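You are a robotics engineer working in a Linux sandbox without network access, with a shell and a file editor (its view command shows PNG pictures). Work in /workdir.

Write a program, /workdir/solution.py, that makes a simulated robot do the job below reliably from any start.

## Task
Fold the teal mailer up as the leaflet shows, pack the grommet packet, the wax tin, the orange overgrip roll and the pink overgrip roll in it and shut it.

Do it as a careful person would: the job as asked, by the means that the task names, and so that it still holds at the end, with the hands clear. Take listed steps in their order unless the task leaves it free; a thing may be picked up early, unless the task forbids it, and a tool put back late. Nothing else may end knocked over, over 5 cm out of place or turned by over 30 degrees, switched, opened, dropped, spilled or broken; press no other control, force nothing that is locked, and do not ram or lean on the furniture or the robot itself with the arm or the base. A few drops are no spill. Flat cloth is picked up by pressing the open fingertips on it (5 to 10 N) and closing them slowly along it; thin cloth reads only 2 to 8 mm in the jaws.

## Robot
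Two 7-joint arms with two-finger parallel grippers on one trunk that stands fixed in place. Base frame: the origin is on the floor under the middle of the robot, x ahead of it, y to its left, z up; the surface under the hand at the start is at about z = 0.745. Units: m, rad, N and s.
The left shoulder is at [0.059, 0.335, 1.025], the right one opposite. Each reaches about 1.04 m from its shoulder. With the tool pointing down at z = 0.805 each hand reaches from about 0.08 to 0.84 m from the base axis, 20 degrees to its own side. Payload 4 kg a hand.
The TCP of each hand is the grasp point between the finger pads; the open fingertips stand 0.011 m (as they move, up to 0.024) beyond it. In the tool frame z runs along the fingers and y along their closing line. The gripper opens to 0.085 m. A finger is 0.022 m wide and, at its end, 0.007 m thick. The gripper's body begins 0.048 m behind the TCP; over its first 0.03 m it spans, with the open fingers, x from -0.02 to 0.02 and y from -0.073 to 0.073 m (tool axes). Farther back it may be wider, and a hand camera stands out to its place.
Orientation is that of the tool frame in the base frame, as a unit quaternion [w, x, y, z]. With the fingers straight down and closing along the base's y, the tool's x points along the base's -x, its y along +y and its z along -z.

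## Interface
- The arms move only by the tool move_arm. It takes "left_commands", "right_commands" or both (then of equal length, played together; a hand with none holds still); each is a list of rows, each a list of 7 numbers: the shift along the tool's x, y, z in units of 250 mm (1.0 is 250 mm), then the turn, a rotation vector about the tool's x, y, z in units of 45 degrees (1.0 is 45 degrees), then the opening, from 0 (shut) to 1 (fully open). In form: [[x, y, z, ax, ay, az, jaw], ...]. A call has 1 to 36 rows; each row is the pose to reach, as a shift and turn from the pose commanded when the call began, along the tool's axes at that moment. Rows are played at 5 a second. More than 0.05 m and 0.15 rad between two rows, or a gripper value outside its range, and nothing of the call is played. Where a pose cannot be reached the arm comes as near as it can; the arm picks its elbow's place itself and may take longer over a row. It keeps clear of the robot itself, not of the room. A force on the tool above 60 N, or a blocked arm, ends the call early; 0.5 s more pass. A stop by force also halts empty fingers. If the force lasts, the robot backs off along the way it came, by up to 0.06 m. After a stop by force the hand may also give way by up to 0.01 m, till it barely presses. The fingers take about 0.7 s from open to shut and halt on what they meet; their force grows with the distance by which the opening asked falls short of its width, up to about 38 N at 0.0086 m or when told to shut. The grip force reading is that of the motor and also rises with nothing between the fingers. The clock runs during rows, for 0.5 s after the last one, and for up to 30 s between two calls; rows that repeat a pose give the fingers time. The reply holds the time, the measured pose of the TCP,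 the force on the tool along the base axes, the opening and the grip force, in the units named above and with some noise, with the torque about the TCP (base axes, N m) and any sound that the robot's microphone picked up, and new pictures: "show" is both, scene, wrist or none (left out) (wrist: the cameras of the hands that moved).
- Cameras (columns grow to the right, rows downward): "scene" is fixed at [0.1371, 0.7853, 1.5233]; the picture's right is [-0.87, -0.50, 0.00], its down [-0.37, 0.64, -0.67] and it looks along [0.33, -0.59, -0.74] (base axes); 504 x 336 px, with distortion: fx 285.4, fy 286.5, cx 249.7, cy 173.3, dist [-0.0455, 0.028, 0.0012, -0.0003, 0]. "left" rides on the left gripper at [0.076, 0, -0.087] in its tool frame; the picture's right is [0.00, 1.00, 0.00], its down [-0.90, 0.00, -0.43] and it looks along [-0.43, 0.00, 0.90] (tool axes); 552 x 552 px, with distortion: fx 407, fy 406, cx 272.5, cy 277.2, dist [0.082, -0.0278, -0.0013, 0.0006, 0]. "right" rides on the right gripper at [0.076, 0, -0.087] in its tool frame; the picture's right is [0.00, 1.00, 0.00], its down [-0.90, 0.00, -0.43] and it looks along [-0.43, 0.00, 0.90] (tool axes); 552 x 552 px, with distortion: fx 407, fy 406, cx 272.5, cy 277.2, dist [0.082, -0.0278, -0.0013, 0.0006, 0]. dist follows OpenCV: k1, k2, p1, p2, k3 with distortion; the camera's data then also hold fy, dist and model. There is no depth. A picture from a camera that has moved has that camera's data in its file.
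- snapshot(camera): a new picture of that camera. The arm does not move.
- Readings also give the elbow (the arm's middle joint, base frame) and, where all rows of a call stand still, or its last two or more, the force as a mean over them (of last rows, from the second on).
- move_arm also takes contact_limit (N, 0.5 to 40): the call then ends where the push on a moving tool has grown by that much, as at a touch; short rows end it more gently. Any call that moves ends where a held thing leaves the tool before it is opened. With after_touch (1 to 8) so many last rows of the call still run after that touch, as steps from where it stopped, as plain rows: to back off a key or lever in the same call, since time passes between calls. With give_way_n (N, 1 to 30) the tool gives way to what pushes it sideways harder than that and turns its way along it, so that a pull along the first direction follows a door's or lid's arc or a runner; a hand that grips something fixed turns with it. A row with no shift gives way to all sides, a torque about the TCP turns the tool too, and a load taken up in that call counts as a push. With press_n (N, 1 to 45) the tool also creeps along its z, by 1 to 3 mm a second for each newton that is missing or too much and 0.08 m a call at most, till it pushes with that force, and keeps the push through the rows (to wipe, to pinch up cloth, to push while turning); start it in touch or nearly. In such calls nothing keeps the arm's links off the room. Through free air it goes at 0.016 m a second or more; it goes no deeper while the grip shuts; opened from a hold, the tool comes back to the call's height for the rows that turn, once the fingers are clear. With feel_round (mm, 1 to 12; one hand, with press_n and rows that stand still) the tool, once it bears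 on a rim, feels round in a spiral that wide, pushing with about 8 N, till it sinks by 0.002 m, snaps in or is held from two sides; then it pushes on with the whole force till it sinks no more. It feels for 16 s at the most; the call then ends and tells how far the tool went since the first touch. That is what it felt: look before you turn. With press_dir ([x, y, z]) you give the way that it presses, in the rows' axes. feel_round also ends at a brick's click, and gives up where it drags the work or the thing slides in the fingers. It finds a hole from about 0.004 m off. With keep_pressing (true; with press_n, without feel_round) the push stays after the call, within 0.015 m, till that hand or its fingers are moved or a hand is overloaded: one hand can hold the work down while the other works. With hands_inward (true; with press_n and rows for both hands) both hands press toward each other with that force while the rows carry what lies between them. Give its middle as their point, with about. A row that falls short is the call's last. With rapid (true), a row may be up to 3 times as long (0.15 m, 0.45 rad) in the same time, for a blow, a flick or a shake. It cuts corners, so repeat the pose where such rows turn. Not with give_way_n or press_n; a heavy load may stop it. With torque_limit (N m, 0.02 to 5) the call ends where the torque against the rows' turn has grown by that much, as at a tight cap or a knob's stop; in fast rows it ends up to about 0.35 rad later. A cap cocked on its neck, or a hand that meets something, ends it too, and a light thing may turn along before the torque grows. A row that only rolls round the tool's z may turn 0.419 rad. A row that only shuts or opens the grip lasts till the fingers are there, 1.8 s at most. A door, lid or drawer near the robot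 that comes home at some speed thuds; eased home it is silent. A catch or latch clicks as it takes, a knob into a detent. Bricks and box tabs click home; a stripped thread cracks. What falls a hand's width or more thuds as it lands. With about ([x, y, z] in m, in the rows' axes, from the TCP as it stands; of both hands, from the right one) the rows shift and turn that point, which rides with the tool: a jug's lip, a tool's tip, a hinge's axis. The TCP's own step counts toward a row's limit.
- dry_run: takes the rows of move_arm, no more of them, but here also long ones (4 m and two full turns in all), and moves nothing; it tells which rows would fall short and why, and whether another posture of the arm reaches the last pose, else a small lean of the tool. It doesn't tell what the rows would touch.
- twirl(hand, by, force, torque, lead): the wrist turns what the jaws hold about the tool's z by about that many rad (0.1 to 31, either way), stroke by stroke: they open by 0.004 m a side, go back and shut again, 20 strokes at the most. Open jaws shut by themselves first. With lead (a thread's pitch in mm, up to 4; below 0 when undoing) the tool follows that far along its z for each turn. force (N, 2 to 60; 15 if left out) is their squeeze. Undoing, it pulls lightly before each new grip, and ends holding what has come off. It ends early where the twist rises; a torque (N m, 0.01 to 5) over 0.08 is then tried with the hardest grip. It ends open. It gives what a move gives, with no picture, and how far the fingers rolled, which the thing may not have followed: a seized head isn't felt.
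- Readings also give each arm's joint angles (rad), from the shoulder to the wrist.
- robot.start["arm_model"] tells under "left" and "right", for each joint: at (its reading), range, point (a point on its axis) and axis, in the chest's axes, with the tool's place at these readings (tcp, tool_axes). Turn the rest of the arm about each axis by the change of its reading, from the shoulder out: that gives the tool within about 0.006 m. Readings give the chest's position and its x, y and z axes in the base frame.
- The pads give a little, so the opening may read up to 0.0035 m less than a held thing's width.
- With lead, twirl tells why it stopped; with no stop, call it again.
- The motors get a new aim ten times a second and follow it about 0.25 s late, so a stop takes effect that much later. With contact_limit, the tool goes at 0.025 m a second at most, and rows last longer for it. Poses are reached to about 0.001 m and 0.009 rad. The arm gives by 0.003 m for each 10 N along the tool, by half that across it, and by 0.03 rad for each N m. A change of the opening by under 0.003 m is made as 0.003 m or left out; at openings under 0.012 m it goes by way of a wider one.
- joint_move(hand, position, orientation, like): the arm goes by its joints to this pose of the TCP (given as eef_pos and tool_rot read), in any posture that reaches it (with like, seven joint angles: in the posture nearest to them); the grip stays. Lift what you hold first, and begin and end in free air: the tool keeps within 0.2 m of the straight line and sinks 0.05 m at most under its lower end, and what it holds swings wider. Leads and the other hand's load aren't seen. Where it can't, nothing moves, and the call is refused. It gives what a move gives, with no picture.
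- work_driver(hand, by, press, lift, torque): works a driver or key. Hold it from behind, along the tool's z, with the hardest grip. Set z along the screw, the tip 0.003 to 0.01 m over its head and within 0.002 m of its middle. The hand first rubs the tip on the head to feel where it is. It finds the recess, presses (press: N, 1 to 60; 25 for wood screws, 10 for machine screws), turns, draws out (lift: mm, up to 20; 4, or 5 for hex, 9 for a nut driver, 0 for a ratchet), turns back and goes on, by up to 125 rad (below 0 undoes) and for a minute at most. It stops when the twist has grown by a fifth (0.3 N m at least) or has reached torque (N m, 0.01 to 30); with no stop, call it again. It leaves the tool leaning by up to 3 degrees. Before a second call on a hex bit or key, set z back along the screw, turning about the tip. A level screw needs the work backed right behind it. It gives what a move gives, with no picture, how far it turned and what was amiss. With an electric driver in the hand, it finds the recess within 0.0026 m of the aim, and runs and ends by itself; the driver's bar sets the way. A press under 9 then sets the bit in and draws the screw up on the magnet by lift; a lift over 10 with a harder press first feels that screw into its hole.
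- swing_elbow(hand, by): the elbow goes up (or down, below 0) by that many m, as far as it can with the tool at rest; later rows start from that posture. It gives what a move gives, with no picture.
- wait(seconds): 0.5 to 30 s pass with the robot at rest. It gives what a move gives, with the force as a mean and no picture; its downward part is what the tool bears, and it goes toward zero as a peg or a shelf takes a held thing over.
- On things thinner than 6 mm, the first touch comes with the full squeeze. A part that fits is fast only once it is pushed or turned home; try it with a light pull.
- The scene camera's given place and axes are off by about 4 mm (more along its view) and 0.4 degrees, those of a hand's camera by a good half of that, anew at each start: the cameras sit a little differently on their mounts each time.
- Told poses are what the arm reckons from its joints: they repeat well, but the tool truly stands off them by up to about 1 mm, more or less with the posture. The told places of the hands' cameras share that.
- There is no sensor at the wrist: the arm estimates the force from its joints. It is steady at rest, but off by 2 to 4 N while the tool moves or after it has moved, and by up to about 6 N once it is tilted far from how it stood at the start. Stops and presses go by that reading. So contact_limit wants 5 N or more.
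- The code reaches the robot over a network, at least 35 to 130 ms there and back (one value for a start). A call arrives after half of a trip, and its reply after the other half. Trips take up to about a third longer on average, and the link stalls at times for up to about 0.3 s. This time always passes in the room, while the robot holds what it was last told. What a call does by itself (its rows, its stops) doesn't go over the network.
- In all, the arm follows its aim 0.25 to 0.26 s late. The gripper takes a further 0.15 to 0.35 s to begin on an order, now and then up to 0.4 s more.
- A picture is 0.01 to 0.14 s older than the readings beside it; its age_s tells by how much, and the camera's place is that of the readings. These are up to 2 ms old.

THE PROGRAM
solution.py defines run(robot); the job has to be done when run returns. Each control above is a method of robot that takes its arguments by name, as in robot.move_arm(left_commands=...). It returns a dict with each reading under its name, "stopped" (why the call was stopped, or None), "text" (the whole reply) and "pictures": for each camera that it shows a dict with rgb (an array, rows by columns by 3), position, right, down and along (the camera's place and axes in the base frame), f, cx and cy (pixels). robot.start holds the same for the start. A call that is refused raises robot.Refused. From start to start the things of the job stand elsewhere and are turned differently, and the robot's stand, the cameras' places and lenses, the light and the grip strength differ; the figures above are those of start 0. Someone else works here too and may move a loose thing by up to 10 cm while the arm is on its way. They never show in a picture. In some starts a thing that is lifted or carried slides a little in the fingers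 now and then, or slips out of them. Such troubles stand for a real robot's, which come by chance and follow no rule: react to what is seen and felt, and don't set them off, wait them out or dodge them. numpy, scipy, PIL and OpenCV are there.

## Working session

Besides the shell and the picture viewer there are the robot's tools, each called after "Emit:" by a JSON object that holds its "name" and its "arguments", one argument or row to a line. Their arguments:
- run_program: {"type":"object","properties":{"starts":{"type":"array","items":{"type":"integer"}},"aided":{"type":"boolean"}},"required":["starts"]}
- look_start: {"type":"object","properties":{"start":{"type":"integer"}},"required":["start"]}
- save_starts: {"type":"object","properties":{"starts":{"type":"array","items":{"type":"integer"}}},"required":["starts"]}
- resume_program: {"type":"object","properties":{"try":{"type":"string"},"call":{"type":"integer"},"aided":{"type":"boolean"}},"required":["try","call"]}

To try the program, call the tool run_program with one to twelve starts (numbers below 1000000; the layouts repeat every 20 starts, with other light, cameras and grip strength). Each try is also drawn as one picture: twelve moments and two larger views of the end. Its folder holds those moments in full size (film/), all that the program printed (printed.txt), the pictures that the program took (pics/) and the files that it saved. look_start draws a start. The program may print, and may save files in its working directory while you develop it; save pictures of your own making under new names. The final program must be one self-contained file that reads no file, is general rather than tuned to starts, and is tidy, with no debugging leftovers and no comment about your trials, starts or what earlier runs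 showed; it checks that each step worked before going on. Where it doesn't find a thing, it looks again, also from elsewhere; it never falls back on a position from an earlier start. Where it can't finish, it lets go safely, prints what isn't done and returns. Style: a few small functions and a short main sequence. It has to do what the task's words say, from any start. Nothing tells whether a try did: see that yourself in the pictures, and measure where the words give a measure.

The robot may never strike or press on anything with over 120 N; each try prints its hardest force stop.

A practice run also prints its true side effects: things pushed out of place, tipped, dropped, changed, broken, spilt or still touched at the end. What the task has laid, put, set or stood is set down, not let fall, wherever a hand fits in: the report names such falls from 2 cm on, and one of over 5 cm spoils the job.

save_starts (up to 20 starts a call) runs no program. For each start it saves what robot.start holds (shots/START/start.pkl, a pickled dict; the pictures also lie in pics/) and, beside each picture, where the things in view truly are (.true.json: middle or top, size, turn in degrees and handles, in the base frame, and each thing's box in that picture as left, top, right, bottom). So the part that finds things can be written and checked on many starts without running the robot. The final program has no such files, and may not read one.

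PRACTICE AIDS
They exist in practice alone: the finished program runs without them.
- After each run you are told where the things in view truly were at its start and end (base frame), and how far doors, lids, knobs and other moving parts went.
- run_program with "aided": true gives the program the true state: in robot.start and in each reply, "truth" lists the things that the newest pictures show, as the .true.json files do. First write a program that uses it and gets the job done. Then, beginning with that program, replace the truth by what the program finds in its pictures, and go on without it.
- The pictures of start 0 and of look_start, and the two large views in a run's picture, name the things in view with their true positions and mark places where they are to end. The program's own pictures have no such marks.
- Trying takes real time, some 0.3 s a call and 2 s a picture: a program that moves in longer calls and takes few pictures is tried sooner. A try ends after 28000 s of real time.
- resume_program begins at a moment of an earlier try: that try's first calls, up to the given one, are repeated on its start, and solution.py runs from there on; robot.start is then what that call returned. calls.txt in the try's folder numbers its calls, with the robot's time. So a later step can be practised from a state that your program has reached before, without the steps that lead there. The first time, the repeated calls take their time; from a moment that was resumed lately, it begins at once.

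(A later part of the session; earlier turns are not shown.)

```bash
cd /workdir && cat fake.py | cut -c1-240; sed -n 25,45p kin.py | cut -c1-200; python3 tab.py 2>/dev/null | grep board | cut -c1-110 | head -20
```

```text
import sys,pickle,inspect,numpy as np
import solution as S
from solution import *
import col
from kin import ARM
np.set_printoptions(precision=2,suppress=True,linewidth=200)
STEPN={'survey','unwind','look','lift_wing','fold_back','drag','fold_front','fold_ears','stand_side','roll_side','squeeze_side','fold_lid','tuck_in','press_lid','reopen_lid','pick_up','put_in','find','pack','back_off'}
class Fake:
    Refused=KeyError
    def __init__(s,i,collide):
        s.start=pickle.load(open(f'shots/{i}/start.pkl','rb')); s.r=dict(s.start,text='',stopped=None); s.collide=collide
        s.q={h:np.array(s.start[h+'_joint angles']) for h in ARM}; s.cmd={h:(np.array(s.start[h+'_eef_pos']),Rotation.from_quat(np.roll(s.start[h+'_tool_rot'],-1)),1.) for h in ARM}
        s.rec={}; s.calls=0; s.rows=0
    def name(s):
        st=inspect.stack(0); n=[f for f in st if f.function in STEPN][0]; side=n.frame.f_locals.get('side','')
        return n.function+str(getattr(n.frame.f_locals.get('thing'),'name',''))[:4]+(str(side) if n.function not in('fold_lid',) else '')+(str(n.frame.f_locals.get('place','')) if n.function=='drag' else ''),any(f.function=='travel' for f i
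    def note(s,k,key,v,line):
        d=s.rec.setdefault(k,{})
        if key not in d or v<d[key][0]: d[key]=(v,line)
    def move_arm(s,left_commands=None,right_commands=None,**k):
        C={h:c for h,c in(('left',left_commands),('right',right_commands)) if c}; nm,free,line=s.name(); base=dict(s.cmd); s.calls+=1
        for i in range(len(next(iter(C.values())))):
            s.rows+=1
            for h,c in C.items():
                p0,R0,_=base[h]; r=np.array(c[i]); p=p0+R0.apply(r[:3]*.25); R=R0*Rotation.from_rotvec(r[3:6]*np.pi/4)
                assert np.linalg.norm(p-s.cmd[h][0])<0.05 and (s.cmd[h][1].inv()*R).magnitude()<0.15,(nm,line)
                s.cmd[h]=(p,R,r[6]); a=ARM[h]; s.q[h],e,an=a.ik(s.q[h],p,R.as_matrix())
                s.note(nm,h[0]+'err',-1000*(e+.3*an),line); m=np.minimum(s.q[h]-a.lim[:,0],a.lim[:,1]-s.q[h])
                for j in(3,5,6): s.note(nm,h[0]+'j%d'%(j+1),m[j],line)
                P=a.fk(s.q[h])[2]; s.note(nm,'maxy',-P[:,1].max(),line)
            if s.collide and (i%2==0 or i==len(c)-1):
                H={}
                for h,hand in(('left',LEFT),('right',RIGHT)):
                    p,R,j=s.cmd[h]; q=s.rig.to_mailer(Pose(1000*p-TABLE*Z,R,85*j).backed(-finger_reach(85*j))); H[h]=col.hand(q.tip,q.turn,round(j*10)/10)
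                if np.linalg.norm(s.cmd['left'][0]-s.cmd['right'][0])<.35: s.note(nm,'hands',col.between(H['left'],H['right'])[0],line)
                if free:
                    st=s.rig.state|(s.rig.expected if s.touched==nm else {}); kw=dict(B=st['back'],F=st['front'],L=st['lid'],K=st['tuck'])
                    for n in('left','right'): kw|={n[0]+a:st[n+' '+b] for a,b in dict(be='back ear',fe='front ear',W='wing',O='outer',T='top',I='inner').items()}
                    for h in C:
                        for g,a,b in col.gaps(H[h],col.panels(**kw),lim=8)[:1]: s.note(nm,'gap %s %s-%s'%(h[0],a,b),g,line)
        if not free: s.touched=nm if nm!=s.checked or True else None
        return s.reply()
    touched=None; checked=None
    def reply(s):
        for h in ARM:
            p,R,j=s.cmd[h]; s.r[h+'_eef_pos']=p; s.r[h+'_tool_rot']=np.roll(R.as_quat(),1); s.r[h+'_grip_width']=max(j*.085,.002); s.r[h+'_joint angles']=s.q[h]
        s.r['heard']='click click'
        return dict(s.r)
    def joint_move(s,hand,position,orientation,like):
        R=Rotation.from_quat(np.roll(orientation,-1)); s.cmd[hand]=(np.array(position),R,s.cmd[hand][2]); s.q[hand],w=ARM[hand].follow(np.array(like),np.array(position),R.as_matrix())
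        s.note(s.name()[0],hand[0]+'err',-1000*w,0); s.touched=None; return s.reply()
def main(i,collide):
    f=Fake(i,collide); x,y,yaw=col.LAY[i]
    init=Rig.__init__
    def new(self,robot): init0(self,robot); robot.rig=self
    Rig.__init__=new
    S.search=lambda st,*a:st|dict(x=1000*x,y=1000*y,yaw=yaw)
    S.run(f); return f
init0=Rig.__init__
S.fit=lambda st,*a:st; S.agreement=lambda *a:1; S.ends_upright=lambda *a: True; S.fit=lambda st,*a:st; S.agreement=lambda *a:1; S.check_place=lambda rig:None; Rig.picture=lambda *a:None
Rig.push_up=lambda s,h:1.5*max(0,(s.holds[h].tip[2] if h in s.holds else -99)-s.aimed(h).tip[2])
def measured(s,h):
    p=s.aimed(h); fr=inspect.currentframe().f_back
    if fr.f_code.co_name=='lift_flap':
        L=fr.f_locals; return Pose(np.array(L['edge'])+11*L['outward'],p.turn)
    return p.opened(max(p.gap,2))
Rig.measured=measured
Rig.give=lambda s,h:5; S.follow_mailer=lambda rig:0; S.holds_thing=lambda rig,thing:True
import json
def fake_sight(rig,thing,pose,near=None):
    pictures_from(rig,{RIGHT:pose})
    if pose is S.OVER_MAILER: return Pose([*S.SLOTS[thing.name],0],Rotation.identity())
    t=[t for c in('scene','right') for t in json.load(open(f'shots/{LAYOUT}/pics/000_{c}.true.json'))['things'] if t['name']==thing.name][0]
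    return rig.to_mailer(Pose([1000*t['centre'][0],1000*t['centre'][1],9],about(Z,t['yaw'] if thing is S.PACKET else 0)))
S.sight=fake_sight
if __name__=='__main__':
    collide=sys.argv[1]=='c'; only=sys.argv[2]
    if only=='early':
        S.fold_front=lambda rig:(_ for _ in ()).throw(KeyError("early")); S.back_off=lambda rig:0
    if only in('pack','sides'):
        done=dict(back=90,front=90)|{n:90 for n in HINGES if n.split()[-1] in('ear','outer','top','inner')} if only=='pack' else dict(back=57,front=64)|{n:66 for n in HINGES if 'ear' in n}
        def survey(rig): unwind(rig); rig.state=FLAT|done|dict(zip(PLACE,S.PACKING_PLACE if only=='pack' else S.FOLDING_PLACE)); look(rig)
        S.survey=survey; S.shutting=lambda rig:None
        if only=='sides': S.packing=lambda rig:None
    for i in map(int,sys.argv[3:]):
        LAYOUT=i; f=main(i,collide); print('layout',i,col.LAY[i],f.calls,'calls',f.rows,'rows')
        for k,d in f.rec.items():
            o=['%s %.2f@%d'%(n,v,l) for n,(v,l) in d.items() if (n.endswith('err') and v<-1) or (n[1]=='j' and v<.2) or (n=='hands' and v<45) or n.startswith('gap') or (n=='maxy' and v<-.72)]
            if o: print('  ',k,', '.join(o))
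                    u=(q-mid)/half; dq+=(np.eye(7)-Ji@Jw)@(-gain*np.sign(u)*np.clip(np.abs(u)-0.75,0,1)*4*W)
                out=((q+dq<s.lim[:,0])|(q+dq>s.lim[:,1]))
                if not out.any(): break
                W[out]=1e-3
            q=np.clip(q+dq*min(1,0.3/np.abs(dq).max()),s.lim[:,0],s.lim[:,1])
        t,Rt,P,A=s.fk(q); return q,np.linalg.norm(p-t),Rot.from_matrix(R@Rt.T).magnitude()
    def follow(s,q,p,R):
        t,Rt,_,_=s.fk(q); r=Rot.from_matrix(Rt.T@R).as_rotvec(); n=int(max(np.linalg.norm(p-t)/0.04,np.linalg.norm(r)/0.15))+1; w=0
        for k in range(1,n+1):
            q,e,a=s.ik(q,t+(p-t)*k/n,Rt@Rot.from_rotvec(r*k/n).as_matrix()); w=max(w,e+0.3*a)
        return q,w
ARM={h:Arm(h) for h in('left','right')}
if __name__=='__main__':
    a=ARM['left']
    for q,p,r in (([-0.253,0.281,-0.482,1.7,0.086,1.269,2.562],[0.4236,0.2725,1.0068],[-0.044,-0.165,0.985,-0.007]),([-0.023,0.539,-0.447,1.897,0.22,0.843,2.276],[0.4233,0.2019,0.8568],[-0.049,-0.166,
        print(a.fk(np.array(q))[0],p); print(a.follow(a.q0,np.array(p),Rot.from_quat(r[1:]+r[:1]).as_matrix()),q)
0 [0.356, 0.292, 0.746] [0.206, 0.133, 0.003] -71.0 | board [0.389, -0.19, 0.749] -54.0
1 [0.409, 0.299, 0.746] [0.206, 0.133, 0.003] -81.0 | board [0.487, -0.172, 0.749] 159.0
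2 [0.363, 0.178, 0.746] [0.206, 0.133, 0.003] -99.0 | board [0.481, -0.151, 0.749] 179.0
3 [0.358, 0.216, 0.746] [0.206, 0.133, 0.003] -75.0 | board [0.404, -0.193, 0.749] 71.0
4 [0.362, 0.25, 0.746] [0.206, 0.133, 0.003] -81.0 | board [0.345, -0.239, 0.749] -8.0
5 [0.362, 0.158, 0.746] [0.206, 0.133, 0.003] -78.0 | board [0.474, -0.239, 0.749] -22.0
6 [0.414, 0.23, 0.746] [0.206, 0.133, 0.003] -68.0 | board None None
7 [0.459, 0.258, 0.746] [0.206, 0.133, 0.003] -84.0 | board [0.426, -0.082, 0.749] 83.0
8 [0.361, 0.313, 0.746] [0.206, 0.133, 0.003] -85.0 | board [0.362, -0.17, 0.749] -138.0
9 [0.361, 0.22, 0.746] [0.206, 0.133, 0.003] -90.0 | board [0.361, -0.233, 0.749] -162.0
10 [0.416, 0.162, 0.746] [0.206, 0.133, 0.003] -86.0 | board [0.425, -0.29, 0.749] -117.0
11 [0.457, 0.202, 0.746] [0.206, 0.133, 0.003] -92.0 | board [0.485, -0.185, 0.749] -3.0
12 [0.365, 0.259, 0.746] [0.206, 0.133, 0.003] -80.0 | board [0.472, -0.09, 0.749] 96.0
13 [0.365, 0.25, 0.746] [0.206, 0.133, 0.003] -101.0 | board [0.47, -0.153, 0.749] 4.0
14 [0.359, 0.202, 0.746] [0.206, 0.133, 0.003] -91.0 | board [0.324, -0.154, 0.749] -103.0
15 [0.361, 0.266, 0.746] [0.206, 0.133, 0.003] -93.0 | board [0.451, -0.127, 0.749] 94.0
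16 [0.357, 0.196, 0.746] [0.206, 0.133, 0.003] -90.0 | board [0.352, -0.175, 0.749] -7.0
17 [0.366, 0.119, 0.746] [0.206, 0.133, 0.003] -108.0 | board [0.477, -0.273, 0.749] -158.0
18 [0.457, 0.237, 0.746] [0.206, 0.133, 0.003] -79.0 | board [0.585, -0.136, 0.749] 177.0
19 [0.457, 0.238, 0.746] [0.206, 0.133, 0.003] -96.0 | board [0.455, -0.164, 0.749] 9.0
```

```bash
cd /workdir && ls && wc -l src/*.py && diff solution.py final_081.py && echo same
```

```text
__pycache__
chain.py
chk.py
col.py
dev.py
dev_survey.py
exp.py
exp34.py
exp_front.py
fake.py
final_074.py
final_077.py
final_081.py
kin.py
lg
lib.py
log.txt
lq
mk.sh
off.py
old
p1.py
picks.py
pics
res.py
runs
sheet.py
shots
solution.py
src
src_052
src_054
src_058
src_063
src_067
src_072
src_074
src_077
src_081
st1000.json
st1000.py
st2180.json
start0
steps.py
summ.py
t1.py
t10.py
t11.py
t12.py
t13.py
t14.py
t2.py
t20.py
t21.py
t22.py
t23.py
t24.py
t25.py
t3.py
t4.py
t5.py
t6.py
t7.py
t8.py
t9.py
tab.py
v
vis.py
  109 src/1_base.py
   83 src/2_model.py
  230 src/3_vision.py
  229 src/4_rig.py
  281 src/5_fold.py
  147 src/6_pack.py
  103 src/7_close.py
   81 src/8_main.py
 1263 total
same
```

```bash
cd /workdir && cat src/6_pack.py
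```

```text
# ---------------------------------------------------------------- packing

SLOTS = dict(zip(THINGS, [(-32, -19), (32, 27), (32, -27), (-32, 38)]))
LOOKOUTS = [(400, -180), (400, 20), (560, -200), (300, -300), (560, 0), (280, 0), (480, -400)]
OVER_MAILER = viewing([0, -15, 20], 350, tilt(15, 0)).opened(60)
WATCHING = viewing([0, 20, 50], 430, tilt(-40, -12, X - 0.6 * Y))
RIGHT_SHOULDER = np.array([59, -335, 1025 - TABLE])


def sight(rig, thing, pose, near=None):
    """Where the right hand's camera sees the thing from that pose, or None."""
    picture, = pictures_from(rig, {RIGHT: pose})
    spot = locate(thing, picture, rig.state, near and rig.to_room(near).tip)
    return spot and rig.to_mailer(spot)


def find(rig, name):
    """Looks from above at one part of the table after another, for the thing as it should lie and then for it tipped over."""
    targets = [rig.to_mailer(Pose([x, y, 20], about(Z, -90) * DOWN)) for x, y in LOOKOUTS]
    poses = [viewing(target.tip, 400, target.turn).opened(60) for target in targets]
    for thing, pose in product([THINGS[name], *TIPPED], poses[:2] + [OVER_MAILER] + poses[2:]):
        if thing.name == name and (spot := sight(rig, thing, pose)):
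            return thing, spot
    rig.attempts[name] += 1
    raise Setback(f"the {name} is not to be seen")


def inside(spot):
    return np.all(np.abs(spot.tip[:2]) < [93, 65])


def in_tray(x, y, gap=0):
    """A grip on the mailer's floor, leaning so that the hand clears both the front wall and the lid."""
    return Pose([x, y, 10], tilt(0, -np.interp(y, [-43, -27, 38], [0, 3, 17])), gap)


def grips(rig, thing, spot):
    """The grips with which the right hand can take the thing, the handiest first: low ones, as it may lie askew."""
    gap, yaw = thing.width + 22, np.degrees(spot.turn.as_rotvec()[2])
    if inside(spot):
        fits = abs(spot.tip[0]) < 42 and (not thing.length or abs(sin(yaw)) < 0.4)
        return [in_tray(*spot.tip[:2], gap - 10)] if fits else []
    turns = [(yaw + 165) % 180 - 165] if thing.length else [-10, -55, -100, -145]
    poses = [Pose(spot.tip + 6 * Z, about(Z, turn) * in_tray(*SLOTS[thing.name]).turn, gap) for turn in turns]
    return [pose for pose in poses if 265 < np.linalg.norm(rig.to_room(pose.backed(334)).tip - RIGHT_SHOULDER) < 725]


def neighbours(rig, thing):
    """Points all over the other loose things in the right hand's view."""
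    picture, points = rig.picture("right"), np.empty((0, 3))
    for other in THINGS.values():
        if other.name not in {thing.name, *rig.packed} and (spot := locate(other, picture, rig.state)):
            spot, (x, y) = rig.to_mailer(spot), GRID[:, sum(other.has) > 0.5]
            points = np.vstack([points, spot.tip + spot.turn.apply(np.column_stack([x, y, np.full_like(x, 15)]))])
    return points


def has_room(grip, points):
    """Whether the open fingers come down and shut clear of the points."""
    x, y, _ = np.abs((points - grip.tip) @ grip.turn.as_matrix()).T
    return not np.any((x < 17) & (np.abs(y - grip.gap / 2 - 2) < 14))


def holds_thing(rig, thing):
    return thing.width - 10 < rig.measured(RIGHT).gap < thing.width + 8


def pick_up(rig, thing, spot):
    """Takes the thing, after a close look has shown that it is still there. Each new attempt comes from another side."""
    attempt, rig.attempts[thing.name] = rig.attempts[thing.name], rig.attempts[thing.name] + 1
    others = neighbours(rig, thing)
    for _ in range(4):
        if not (choice := [grip for grip in grips(rig, thing, spot) if has_room(grip, others) or attempt > 3]):
            raise Setback(f"the fingers can't get at the {thing.name}")
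        grip = choice[attempt % len(choice)]
        last, spot = spot, sight(rig, thing, grip.backed(90), spot)
        if not spot:
            raise Setback(f"the {thing.name} is no longer where it was")
        if np.linalg.norm(spot.tip - last.tip) < 12:
            break
    choice = grips(rig, thing, spot) or [grip]
    grip = min(choice, key=lambda pose: (pose.turn.inv() * grip.turn).magnitude())
    rig.go(RIGHT, grip.backed(60), grip.backed(28))
    rig.go(RIGHT, grip, step=5, contact_limit=10)
    if rig.measured(RIGHT).tip[2] > max(grip.tip[2] + 4, 16):
        rig.go(RIGHT, grip.backed(90), step=15)
        raise Setback(f"something is in the way at the {thing.name}")
    rig.gripping = True
    rig.go(RIGHT, *[rig.aimed(RIGHT).opened(thing.width - 12)] * 2)
    if not holds_thing(rig, thing):
        raise Setback(f"the fingers missed the {thing.name}")


def follow_mailer(rig):
    """Takes note of the mailer's place if it has been moved."""
    pictures = [rig.picture("left")]
    found = fit(search(rig.state, pictures), pictures, PLACE)
    if agreement(found, pictures) > max(0.6, agreement(rig.state, pictures) + 0.25):
        rig.state = found


def set_down(rig, thing, pose):
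    """Lowers the thing till it stands, and lets go."""
    rig.go(RIGHT, pose.moved(z=-3), step=4, contact_limit=7)
    opened = rig.aimed(RIGHT).opened(thing.width + 7)
    rig.go(RIGHT, opened, opened)
    rig.go(RIGHT, opened.moved(z=30), Pose([*opened.tip[:2], 110], opened.turn, opened.gap), step=15)


def put_in(rig, thing):
    """Carries the thing to its slot, no higher than it must, and sets it down there."""
    held, slot = rig.aimed(RIGHT), in_tray(*SLOTS[thing.name], thing.width - 12)
    beside = Pose([175, slot.tip[1], 48], slot.turn, slot.gap)
    try:
        if inside(held):
            rig.go(RIGHT, held.moved(z=33), step=10)
        else:
            before = [Pose([side, -135, 48], held.turn, held.gap) for side in (held.tip[0], 175)] if held.tip[0] < 140 else []
            rig.go(RIGHT, Pose([*held.tip[:2], 48], held.turn, held.gap), *before, beside, step=18)
            follow_mailer(rig)
            rig.go(RIGHT, beside, beside.moved(-30, 0, 38), slot.moved(z=77), step=18)
        rig.go(RIGHT, slot.moved(z=33), step=15)
    except Setback:
        if holds_thing(rig, thing):
            here = rig.aimed(RIGHT)
            set_down(rig, thing, Pose([*here.tip[:2], 7], here.turn, slot.gap))
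        raise
    set_down(rig, thing, slot)


def pack(rig, name):
    """Puts one thing in its slot in the mailer and sees that it is there."""
    travel(rig, {LEFT: [WATCHING]})
    thing, spot = find(rig, name)
    for _ in range(3):
        if inside(spot) and not grips(rig, thing, spot):
            break
        pick_up(rig, thing, spot)
        put_in(rig, thing)
        spot = sight(rig, thing, OVER_MAILER, in_tray(*SLOTS[name]))
        if not spot or not inside(spot):
            raise Setback(f"the {name} is not in the mailer")
        if np.linalg.norm(spot.tip[:2] - SLOTS[name]) < 10:
            break
    rig.packed.add(name)
```

```bash
cd /workdir && cat t25.py; echo ------; cat src/1_base.py src/8_main.py; echo -----; cat dev.py; echo ----; cat st2180.json | head -c 1500
```

```text
from off import *
r=Rig.__new__(Rig); r.state=json.load(open('st2180.json'))
for i in range(20):
    T={}
    for c in ['scene','left','right']:
        for t in json.load(open(f'shots/{i}/pics/000_{c}.true.json'))['things']: T[t['name']]=t
    b=T['order board']; out=[]
    for t in THINGS.values():
        n=bad=0
        for u in np.linspace(-1,1,7):
            for v in np.linspace(-1,1,7):
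                p=about(Z,b['yaw']).apply([u*(500*b['size'][0]-15),v*(500*b['size'][1]-15),0])+[1000*b['centre'][0],1000*b['centre'][1],9]
                if np.linalg.norm(p[:2]-1000*np.array(T[t.name]['centre'][:2]))>100: continue
                n+=1; bad+=not grips(r,t,r.to_mailer(Pose(p,about(Z,T[t.name]['yaw']))))
        out.append(f'{bad}/{n}')
    print(i,b['centre'][:2],out)
------
"""Folds the teal mailer up, packs the four things in it and shuts it.

Lengths are in mm and angles in degrees. Hand poses are given in the mailer's frame: its origin lies
on the table under the middle of the mailer's floor, X runs to the right, Y toward the lid and Z up.
Card springs back about half of the way, so each flap is bent well past the angle it is to keep.
"""
import re
from collections import Counter, namedtuple
from contextlib import suppress
from functools import partial
from itertools import product

import cv2
import numpy as np
from scipy.ndimage import map_coordinates
from scipy.spatial.transform import Rotation

TABLE = 745.0
LEFT, RIGHT = -1, 1
SIDE = {LEFT: "left", RIGHT: "right"}
X, Y, Z = np.eye(3)


class Setback(Exception):
    """A step did not go as it should."""


# ---------------------------------------------------------------- geometry

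def sin(angle):
    return np.sin(np.radians(angle))


def cos(angle):
    return np.cos(np.radians(angle))


def unit(vector):
    return np.asarray(vector, float) / np.linalg.norm(vector)


def about(axis, angle):
    return Rotation.from_rotvec(axis * np.radians(angle))


def swing(along, normal, angle):
    """A panel's direction and inner normal after it has been folded up by the angle."""
    return along * cos(angle) + normal * sin(angle), normal * cos(angle) - along * sin(angle)


def between(*keys, steps=4):
    """The key tuples, with evenly spaced ones put in between."""
    return [keys[0]] + [t for a, b in zip(keys, keys[1:]) for t in np.linspace(a, b, steps + 1)[1:]]


def aim(fingers, camera):
    """Tool rotation with the fingers along one direction and the camera toward another."""
    z = unit(fingers)
    x = unit(camera - z * np.dot(camera, z))
    return Rotation.from_matrix(np.column_stack([x, np.cross(z, x), z]))


def tilt(to_right, to_back, camera=-Y):
    """Fingers down, the hand leaning by these angles toward +X and +Y."""
    return aim([-sin(to_right) / cos(to_right), -sin(to_back) / cos(to_back), -1], camera)


def lean(side, backward, elevation, roll=0):
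    """The hand lies out to one side of its fingertip, the camera on top."""
    out = np.array([side * cos(backward), sin(backward), 0])
    return aim(-swing(out, Z, elevation)[0], Z) * about(Z, side * roll)


def finger_reach(gap):
    """How far the fingertips stand beyond the TCP at this opening."""
    return np.sqrt(57.15 ** 2 - (gap / 2 - 4.9) ** 2) - 32.9 + gap / 94


class Pose(namedtuple("Pose", "tip turn gap")):
    """The point between the fingertips, the tool's rotation and the opening."""

    def __new__(cls, tip, turn, gap=0.0):
        return super().__new__(cls, np.asarray(tip, float), turn, float(gap))

    def moved(self, x=0, y=0, z=0):
        return Pose(self.tip + [x, y, z], self.turn, self.gap)

    def backed(self, distance):
        return self.moved(*self.turn.apply(-distance * Z))

    def opened(self, gap):
        return Pose(self.tip, self.turn, gap)

    def toward(self, other, part):
        turn = self.turn * Rotation.from_rotvec(part * (self.turn.inv() * other.turn).as_rotvec())
        return Pose(self.tip + part * (other.tip - self.tip), turn, self.gap + part * (other.gap - self.gap))


def touching(point, normal, turn):
    """Pose in which the shut fingers just touch a face with that outward normal."""
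    corners = [[a * x, b * y, -h] for a in (-1, 1) for b in (-1, 1) for x, y, h in ((11, 6.5, 0), (10, 12.5, 6))]
    return Pose(point - normal * (turn.apply(corners) @ normal).min(), turn)


def viewing(target, distance, turn):
    """Pose from which the hand's camera sees the target in the part of the picture that is free of fingers."""
    return Pose(target + turn.apply([0.24 * distance - 76, 0, 111 - 0.97 * distance]), turn)


# ---------------------------------------------------------------- the job

FOLDING_PLACE, PACKING_PLACE, SHUTTING_PLACE = (446, 308, -81), (440, 240, -82), (540, 165, -87)


def at(rig, place, *step):
    """The step if the mailer stands about at the place for it, else the drag that brings it there."""
    there = np.all(np.abs([rig.state[name] - wanted for name, wanted in zip(PLACE, place)]) < [13, 13, 6])
    return step if there else (drag, place)


def least_ear(rig, side):
    return min(rig.state[f"{SIDE[side]} {end} ear"] for end in ("back", "front"))


def back_wall(rig):
    if rig.state["back"] < 45:
        return (lift_wing,) if rig.state["left wing"] < 22 else (fold_back,)


def front_wall(rig):
    if rig.state["front"] < 50:
        return at(rig, FOLDING_PLACE, fold_front)


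def ears(rig):
    for side in (RIGHT, LEFT):
        if least_ear(rig, side) < 50:
            return at(rig, FOLDING_PLACE, fold_ears, side)


def side_walls(rig):
    sides = [side for side in SIDE if not (locked(rig.state, side) and side in rig.seated)]
    lying = [side for side in sides if rig.state[SIDE[side] + " outer"] < 30]
    if sides:
        return at(rig, FOLDING_PLACE, *((stand_side, lying[0]) if lying else (roll_side, sides[0])))


def packing(rig):
    if waiting := [name for name in THINGS if name not in rig.packed]:
        return at(rig, PACKING_PLACE, pack, min(waiting, key=lambda name: rig.attempts[name] // 2))


def shutting(rig):
    lid, tuck = rig.state["lid"], rig.state["tuck"]
    if min(lid, tuck) < 28:
        return at(rig, SHUTTING_PLACE, fold_lid)
    if lid < 52:
        return (tuck_in,)
    if tuck < 75:
        return (reopen_lid,)
    if lid < 88.5:
        return (press_lid,)


def carry_out(rig, stage):
    """Does the steps that the stage asks for till it asks for none, and looks after each what came of it."""
    tries = Counter()
    while step := stage(rig):
        tries[step] += 1
        if tries[step] > 7:
            raise Setback(f"the step '{step[0].__name__}' does not work")
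        try:
            step[0](rig, *step[1:])
        except Setback as setback:
            print(f"Setback in '{step[0].__name__}': {setback}.")
            back_off(rig)
        look(rig)


def run(robot):
    rig, stages = Rig(robot), [back_wall, front_wall, ears, side_walls, packing, shutting]
    try:
        survey(rig)
        while stages:
            carry_out(rig, stages[0])
            stages.pop(0)
        print("The mailer is folded, packed and shut.")
    except (Setback, robot.Refused) as setback:
        back_off(rig)
        print(f"Not done: {', '.join(stage.__name__.replace('_', ' ') for stage in stages)} ({setback}).")
-----


# ================= dev logging
import inspect, json, time
np.set_printoptions(precision=1, suppress=True, linewidth=250)
LOG = open('log.txt', 'w'); CALLS = [0]; TRUTH = {}; RESUME = None; PACKED = []; STOP = None; SHOW = None; HOW = 'scene'
SHORT = {'back':'B','front':'F','lid':'L','tuck':'K'} | {f'{n} {p}': n[0]+q for n in SIDE.values() for p, q in zip(("back ear", "front ear", "wing", "outer", "top", "inner"), ('be','fe','W','O','T','I'))}
def say(*a): print(*a, file=LOG, flush=True)
def note_truth(reply):
    t = reply.get('truth') or []
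    for x in (t['things'] if isinstance(t, dict) else t):
        n = x['name']
        if n == 'teal mailer': TRUTH.update(x=1000*x['centre'][0], y=1000*x['centre'][1], yaw=x['yaw'], tilt=x['tilt'])
        elif 'now' in x and n.startswith('teal mailer'):
            n = n[12:].replace('lid wing', 'wing').replace('wall top', 'top').replace(' wall', '').replace(' flap', ''); TRUTH[n] = x['now']
        elif n.split()[-1] in ('roll', 'tin', 'packet'): TRUTH[n.split()[0]] = [round(1000*x['centre'][0]), round(1000*x['centre'][1]), round(1000*x['centre'][2]-745), x['yaw'], x['tilt']]
def true_line(): return ' '.join('%s=%.0f' % (SHORT.get(k, k), TRUTH[k]) for k in ['x', 'y', 'yaw', 'tilt'] + HINGES if abs(TRUTH.get(k, 0)) > .6)
def items():
    out = []
    for n in ('grommet', 'wax', 'orange', 'pink'):
        if n in TRUTH:
            t = TRUTH[n]; p = about(Z, -TRUTH['yaw']).apply([t[0]-TRUTH['x'], t[1]-TRUTH['y'], t[2]]); out.append('%s %.0f,%.0f,%.0f y%.0f t%.0f' % (n, *p, t[3]-TRUTH['yaw'], t[4]))
    return ' | '.join(out)
def where():
    f = [f for f in inspect.stack(0)[2:] if f.function not in ('play', 'together', 'go', 'travel', 'move_arm', 'reset', '<listcomp>', 'pictures_from')]
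    return '%s:%d' % (f[0].function, f[0].lineno)
class Spy:
    def __init__(s, robot): s.r = robot; s.start = robot.start; s.Refused = robot.Refused; s.rig = None
    def move_arm(s, **k):
        w = where()
        if SHOW and w.split(':')[0] in SHOW: k['show'] = HOW
        o = s.r.move_arm(**k); CALLS[0] += 1; s.w = w; s.k = k; s.o = o
        return o
    def joint_move(s, **k):
        CALLS[0] += 1; o = s.r.joint_move(**k)
        if CALLS[0] < 3 or o['stopped']: say('#%d joint_move' % CALLS[0], k['hand'], o['time'], o[k['hand']+'_joint angles'], o['stopped'])
        return o
    def snapshot(s, **k):
        CALLS[0] += 1; o = s.r.snapshot(**k); note_truth(o); return o
    def __getattr__(s, n): return getattr(s.r, n)
_play = Rig.play
def play(self, rows, **options):
    try: _play(self, rows, **options)
    finally:
        s = self.robot; o = self.reply; out = []
        for h in SIDE:
            if h in rows or h in self.holds:
                m = self.measured(h); a = self.to_mailer(rows[h][-1]) if h in rows else self.aimed(h); q = o[SIDE[h]+'_joint angles']
                out.append('%s%s' % (SIDE[h][0].upper(), '%s d%s g%.0f' % (m.tip.round().astype(int), m.tip-a.tip, m.gap) if h in rows else 'hold') + ' F%s' % about(Z, -self.state['yaw']).apply(o[SIDE[h]+'_ft_force']).round().astype(int) + (' q%s' % q if abs(q[6]) > 2.95 or abs(q[5]) > 1.95 or not .15 < q[3] < 2.45 else ''))
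        extra = [l[:260] for l in o['text'].split('\n') if not l.startswith(('left_', 'right_', 'chest', 'time', 'left joints', 'right joints', 'truth', 'stops so far'))]
        if s.k.get('show'): note_truth(o); extra.append('TRUE ' + true_line())
        say('#%d' % CALLS[0], s.w, *out, *extra)
Rig.play = play
def report(name, f):
    def g(rig, *a):
        if name == 'survey' and RESUME:
            rig.state = RESUME; rig.packed = set(PACKED); rig.seated = {s for s in SIDE if locked(RESUME, s)}
            for c in ('scene', 'left', 'right'): rig.greys[c] = table_grey(rig.robot.snapshot(camera=c)['pictures'][c]['rgb'])
            return look(rig)
        t = time.process_time(); before = dict(rig.state); ex = dict(rig.expected)
        try: return f(rig, *a)
        finally:
            st = rig.state; d = ' '.join('%s%+.1f' % (SHORT.get(k, k), st[k]-TRUTH[k]) for k in ['x', 'y', 'yaw'] + HINGES if k in TRUTH and (k in PLACE or abs(st[k]-TRUTH[k]) > 2.5))
            say('==%s #%d t=%.0f cpu=%.1f' % (name, CALLS[0], rig.reply['time'], time.process_time()-t), 'TRUE', true_line(), '| ERR' if TRUTH else '', d if TRUTH else ' '.join('%s=%.0f' % (SHORT.get(k, k), st[k]) for k in ['x', 'y', 'yaw'] + HINGES if abs(st[k]) > 1))
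            if 'x' in TRUTH and locked(st, RIGHT): say('   items', items())
            say('   joints', *[rig.reply[n+'_'+k] for n in SIDE.values() for k in ('joint angles', 'elbow')])
            open('states.txt', 'a').write(json.dumps(dict(call=CALLS[0], name=name, before=before, expected=ex, state=st, truth=TRUTH)) + '\n')
            if STOP and STOP(rig): raise SystemExit
    return g
look = report('look', look); survey = report('survey', survey)
_sight = sight
def sight(rig, thing, pose, near=None):
    spot = _sight(rig, thing, pose, near); t = TRUTH.get(thing.name.split()[0]); r = spot and rig.to_room(spot)
    say('~~sight #%d' % CALLS[0], thing.name, r and (r.tip, round(np.degrees(r.turn.as_rotvec()[2]))), 'true', t, 'err', r and t and r.tip + thing.height / 2 * Z - t[:3])
    return spot
_go = Rig.go; SPLIT = {}
def go(self, hand, *poses, **options):
    n = SPLIT.get(inspect.currentframe().f_back.f_code.co_name)
    for k in range(0, len(poses), n or 999): _go(self, hand, *poses[k:k + (n or 999)], **options)
Rig.go = go
_back_off = back_off; SETBACKS = [0]; MAXSET = 2
def back_off(rig):
    _back_off(rig); SETBACKS[0] += 1
    if SETBACKS[0] == MAXSET: look(rig); raise SystemExit
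_run = run
V = {}; VARIANTS = {}
def run(robot):
    note_truth(robot.start); V.update(VARIANTS.get(round(TRUTH.get('x', 0)), next(iter(VARIANTS.values()), {}))); say('variant', V)
    with suppress(SystemExit): _run(Spy(robot))
----
{"back": 90.903, "front": 89.949, "lid": -0.863, "tuck": -0.046, "left back ear": 90.0, "left front ear": 90.0, "left wing": 0.58, "left outer": 89.875, "left top": 89.997, "left inner": 90.0, "right back ear": 90.0, "right front ear": 90.0, "right wing": 0.19, "right outer": 90.006, "right top": 90.0, "right inner": 90.0, "left camera 0": 1.107, "left camera 1": 1.726, "left camera 2": 3.149, "left camera 3": 0.107, "left camera 4": -0.164, "left camera 5": -0.073, "right camera 0": -0.276, "right camera 1": 0.769, "right camera 2": 2.416, "right camera 3": -0.002, "right camera 4": 0.096, "right camera 5": 0.076, "x": 439.883, "y": 240.46, "yaw": -82.163}
```

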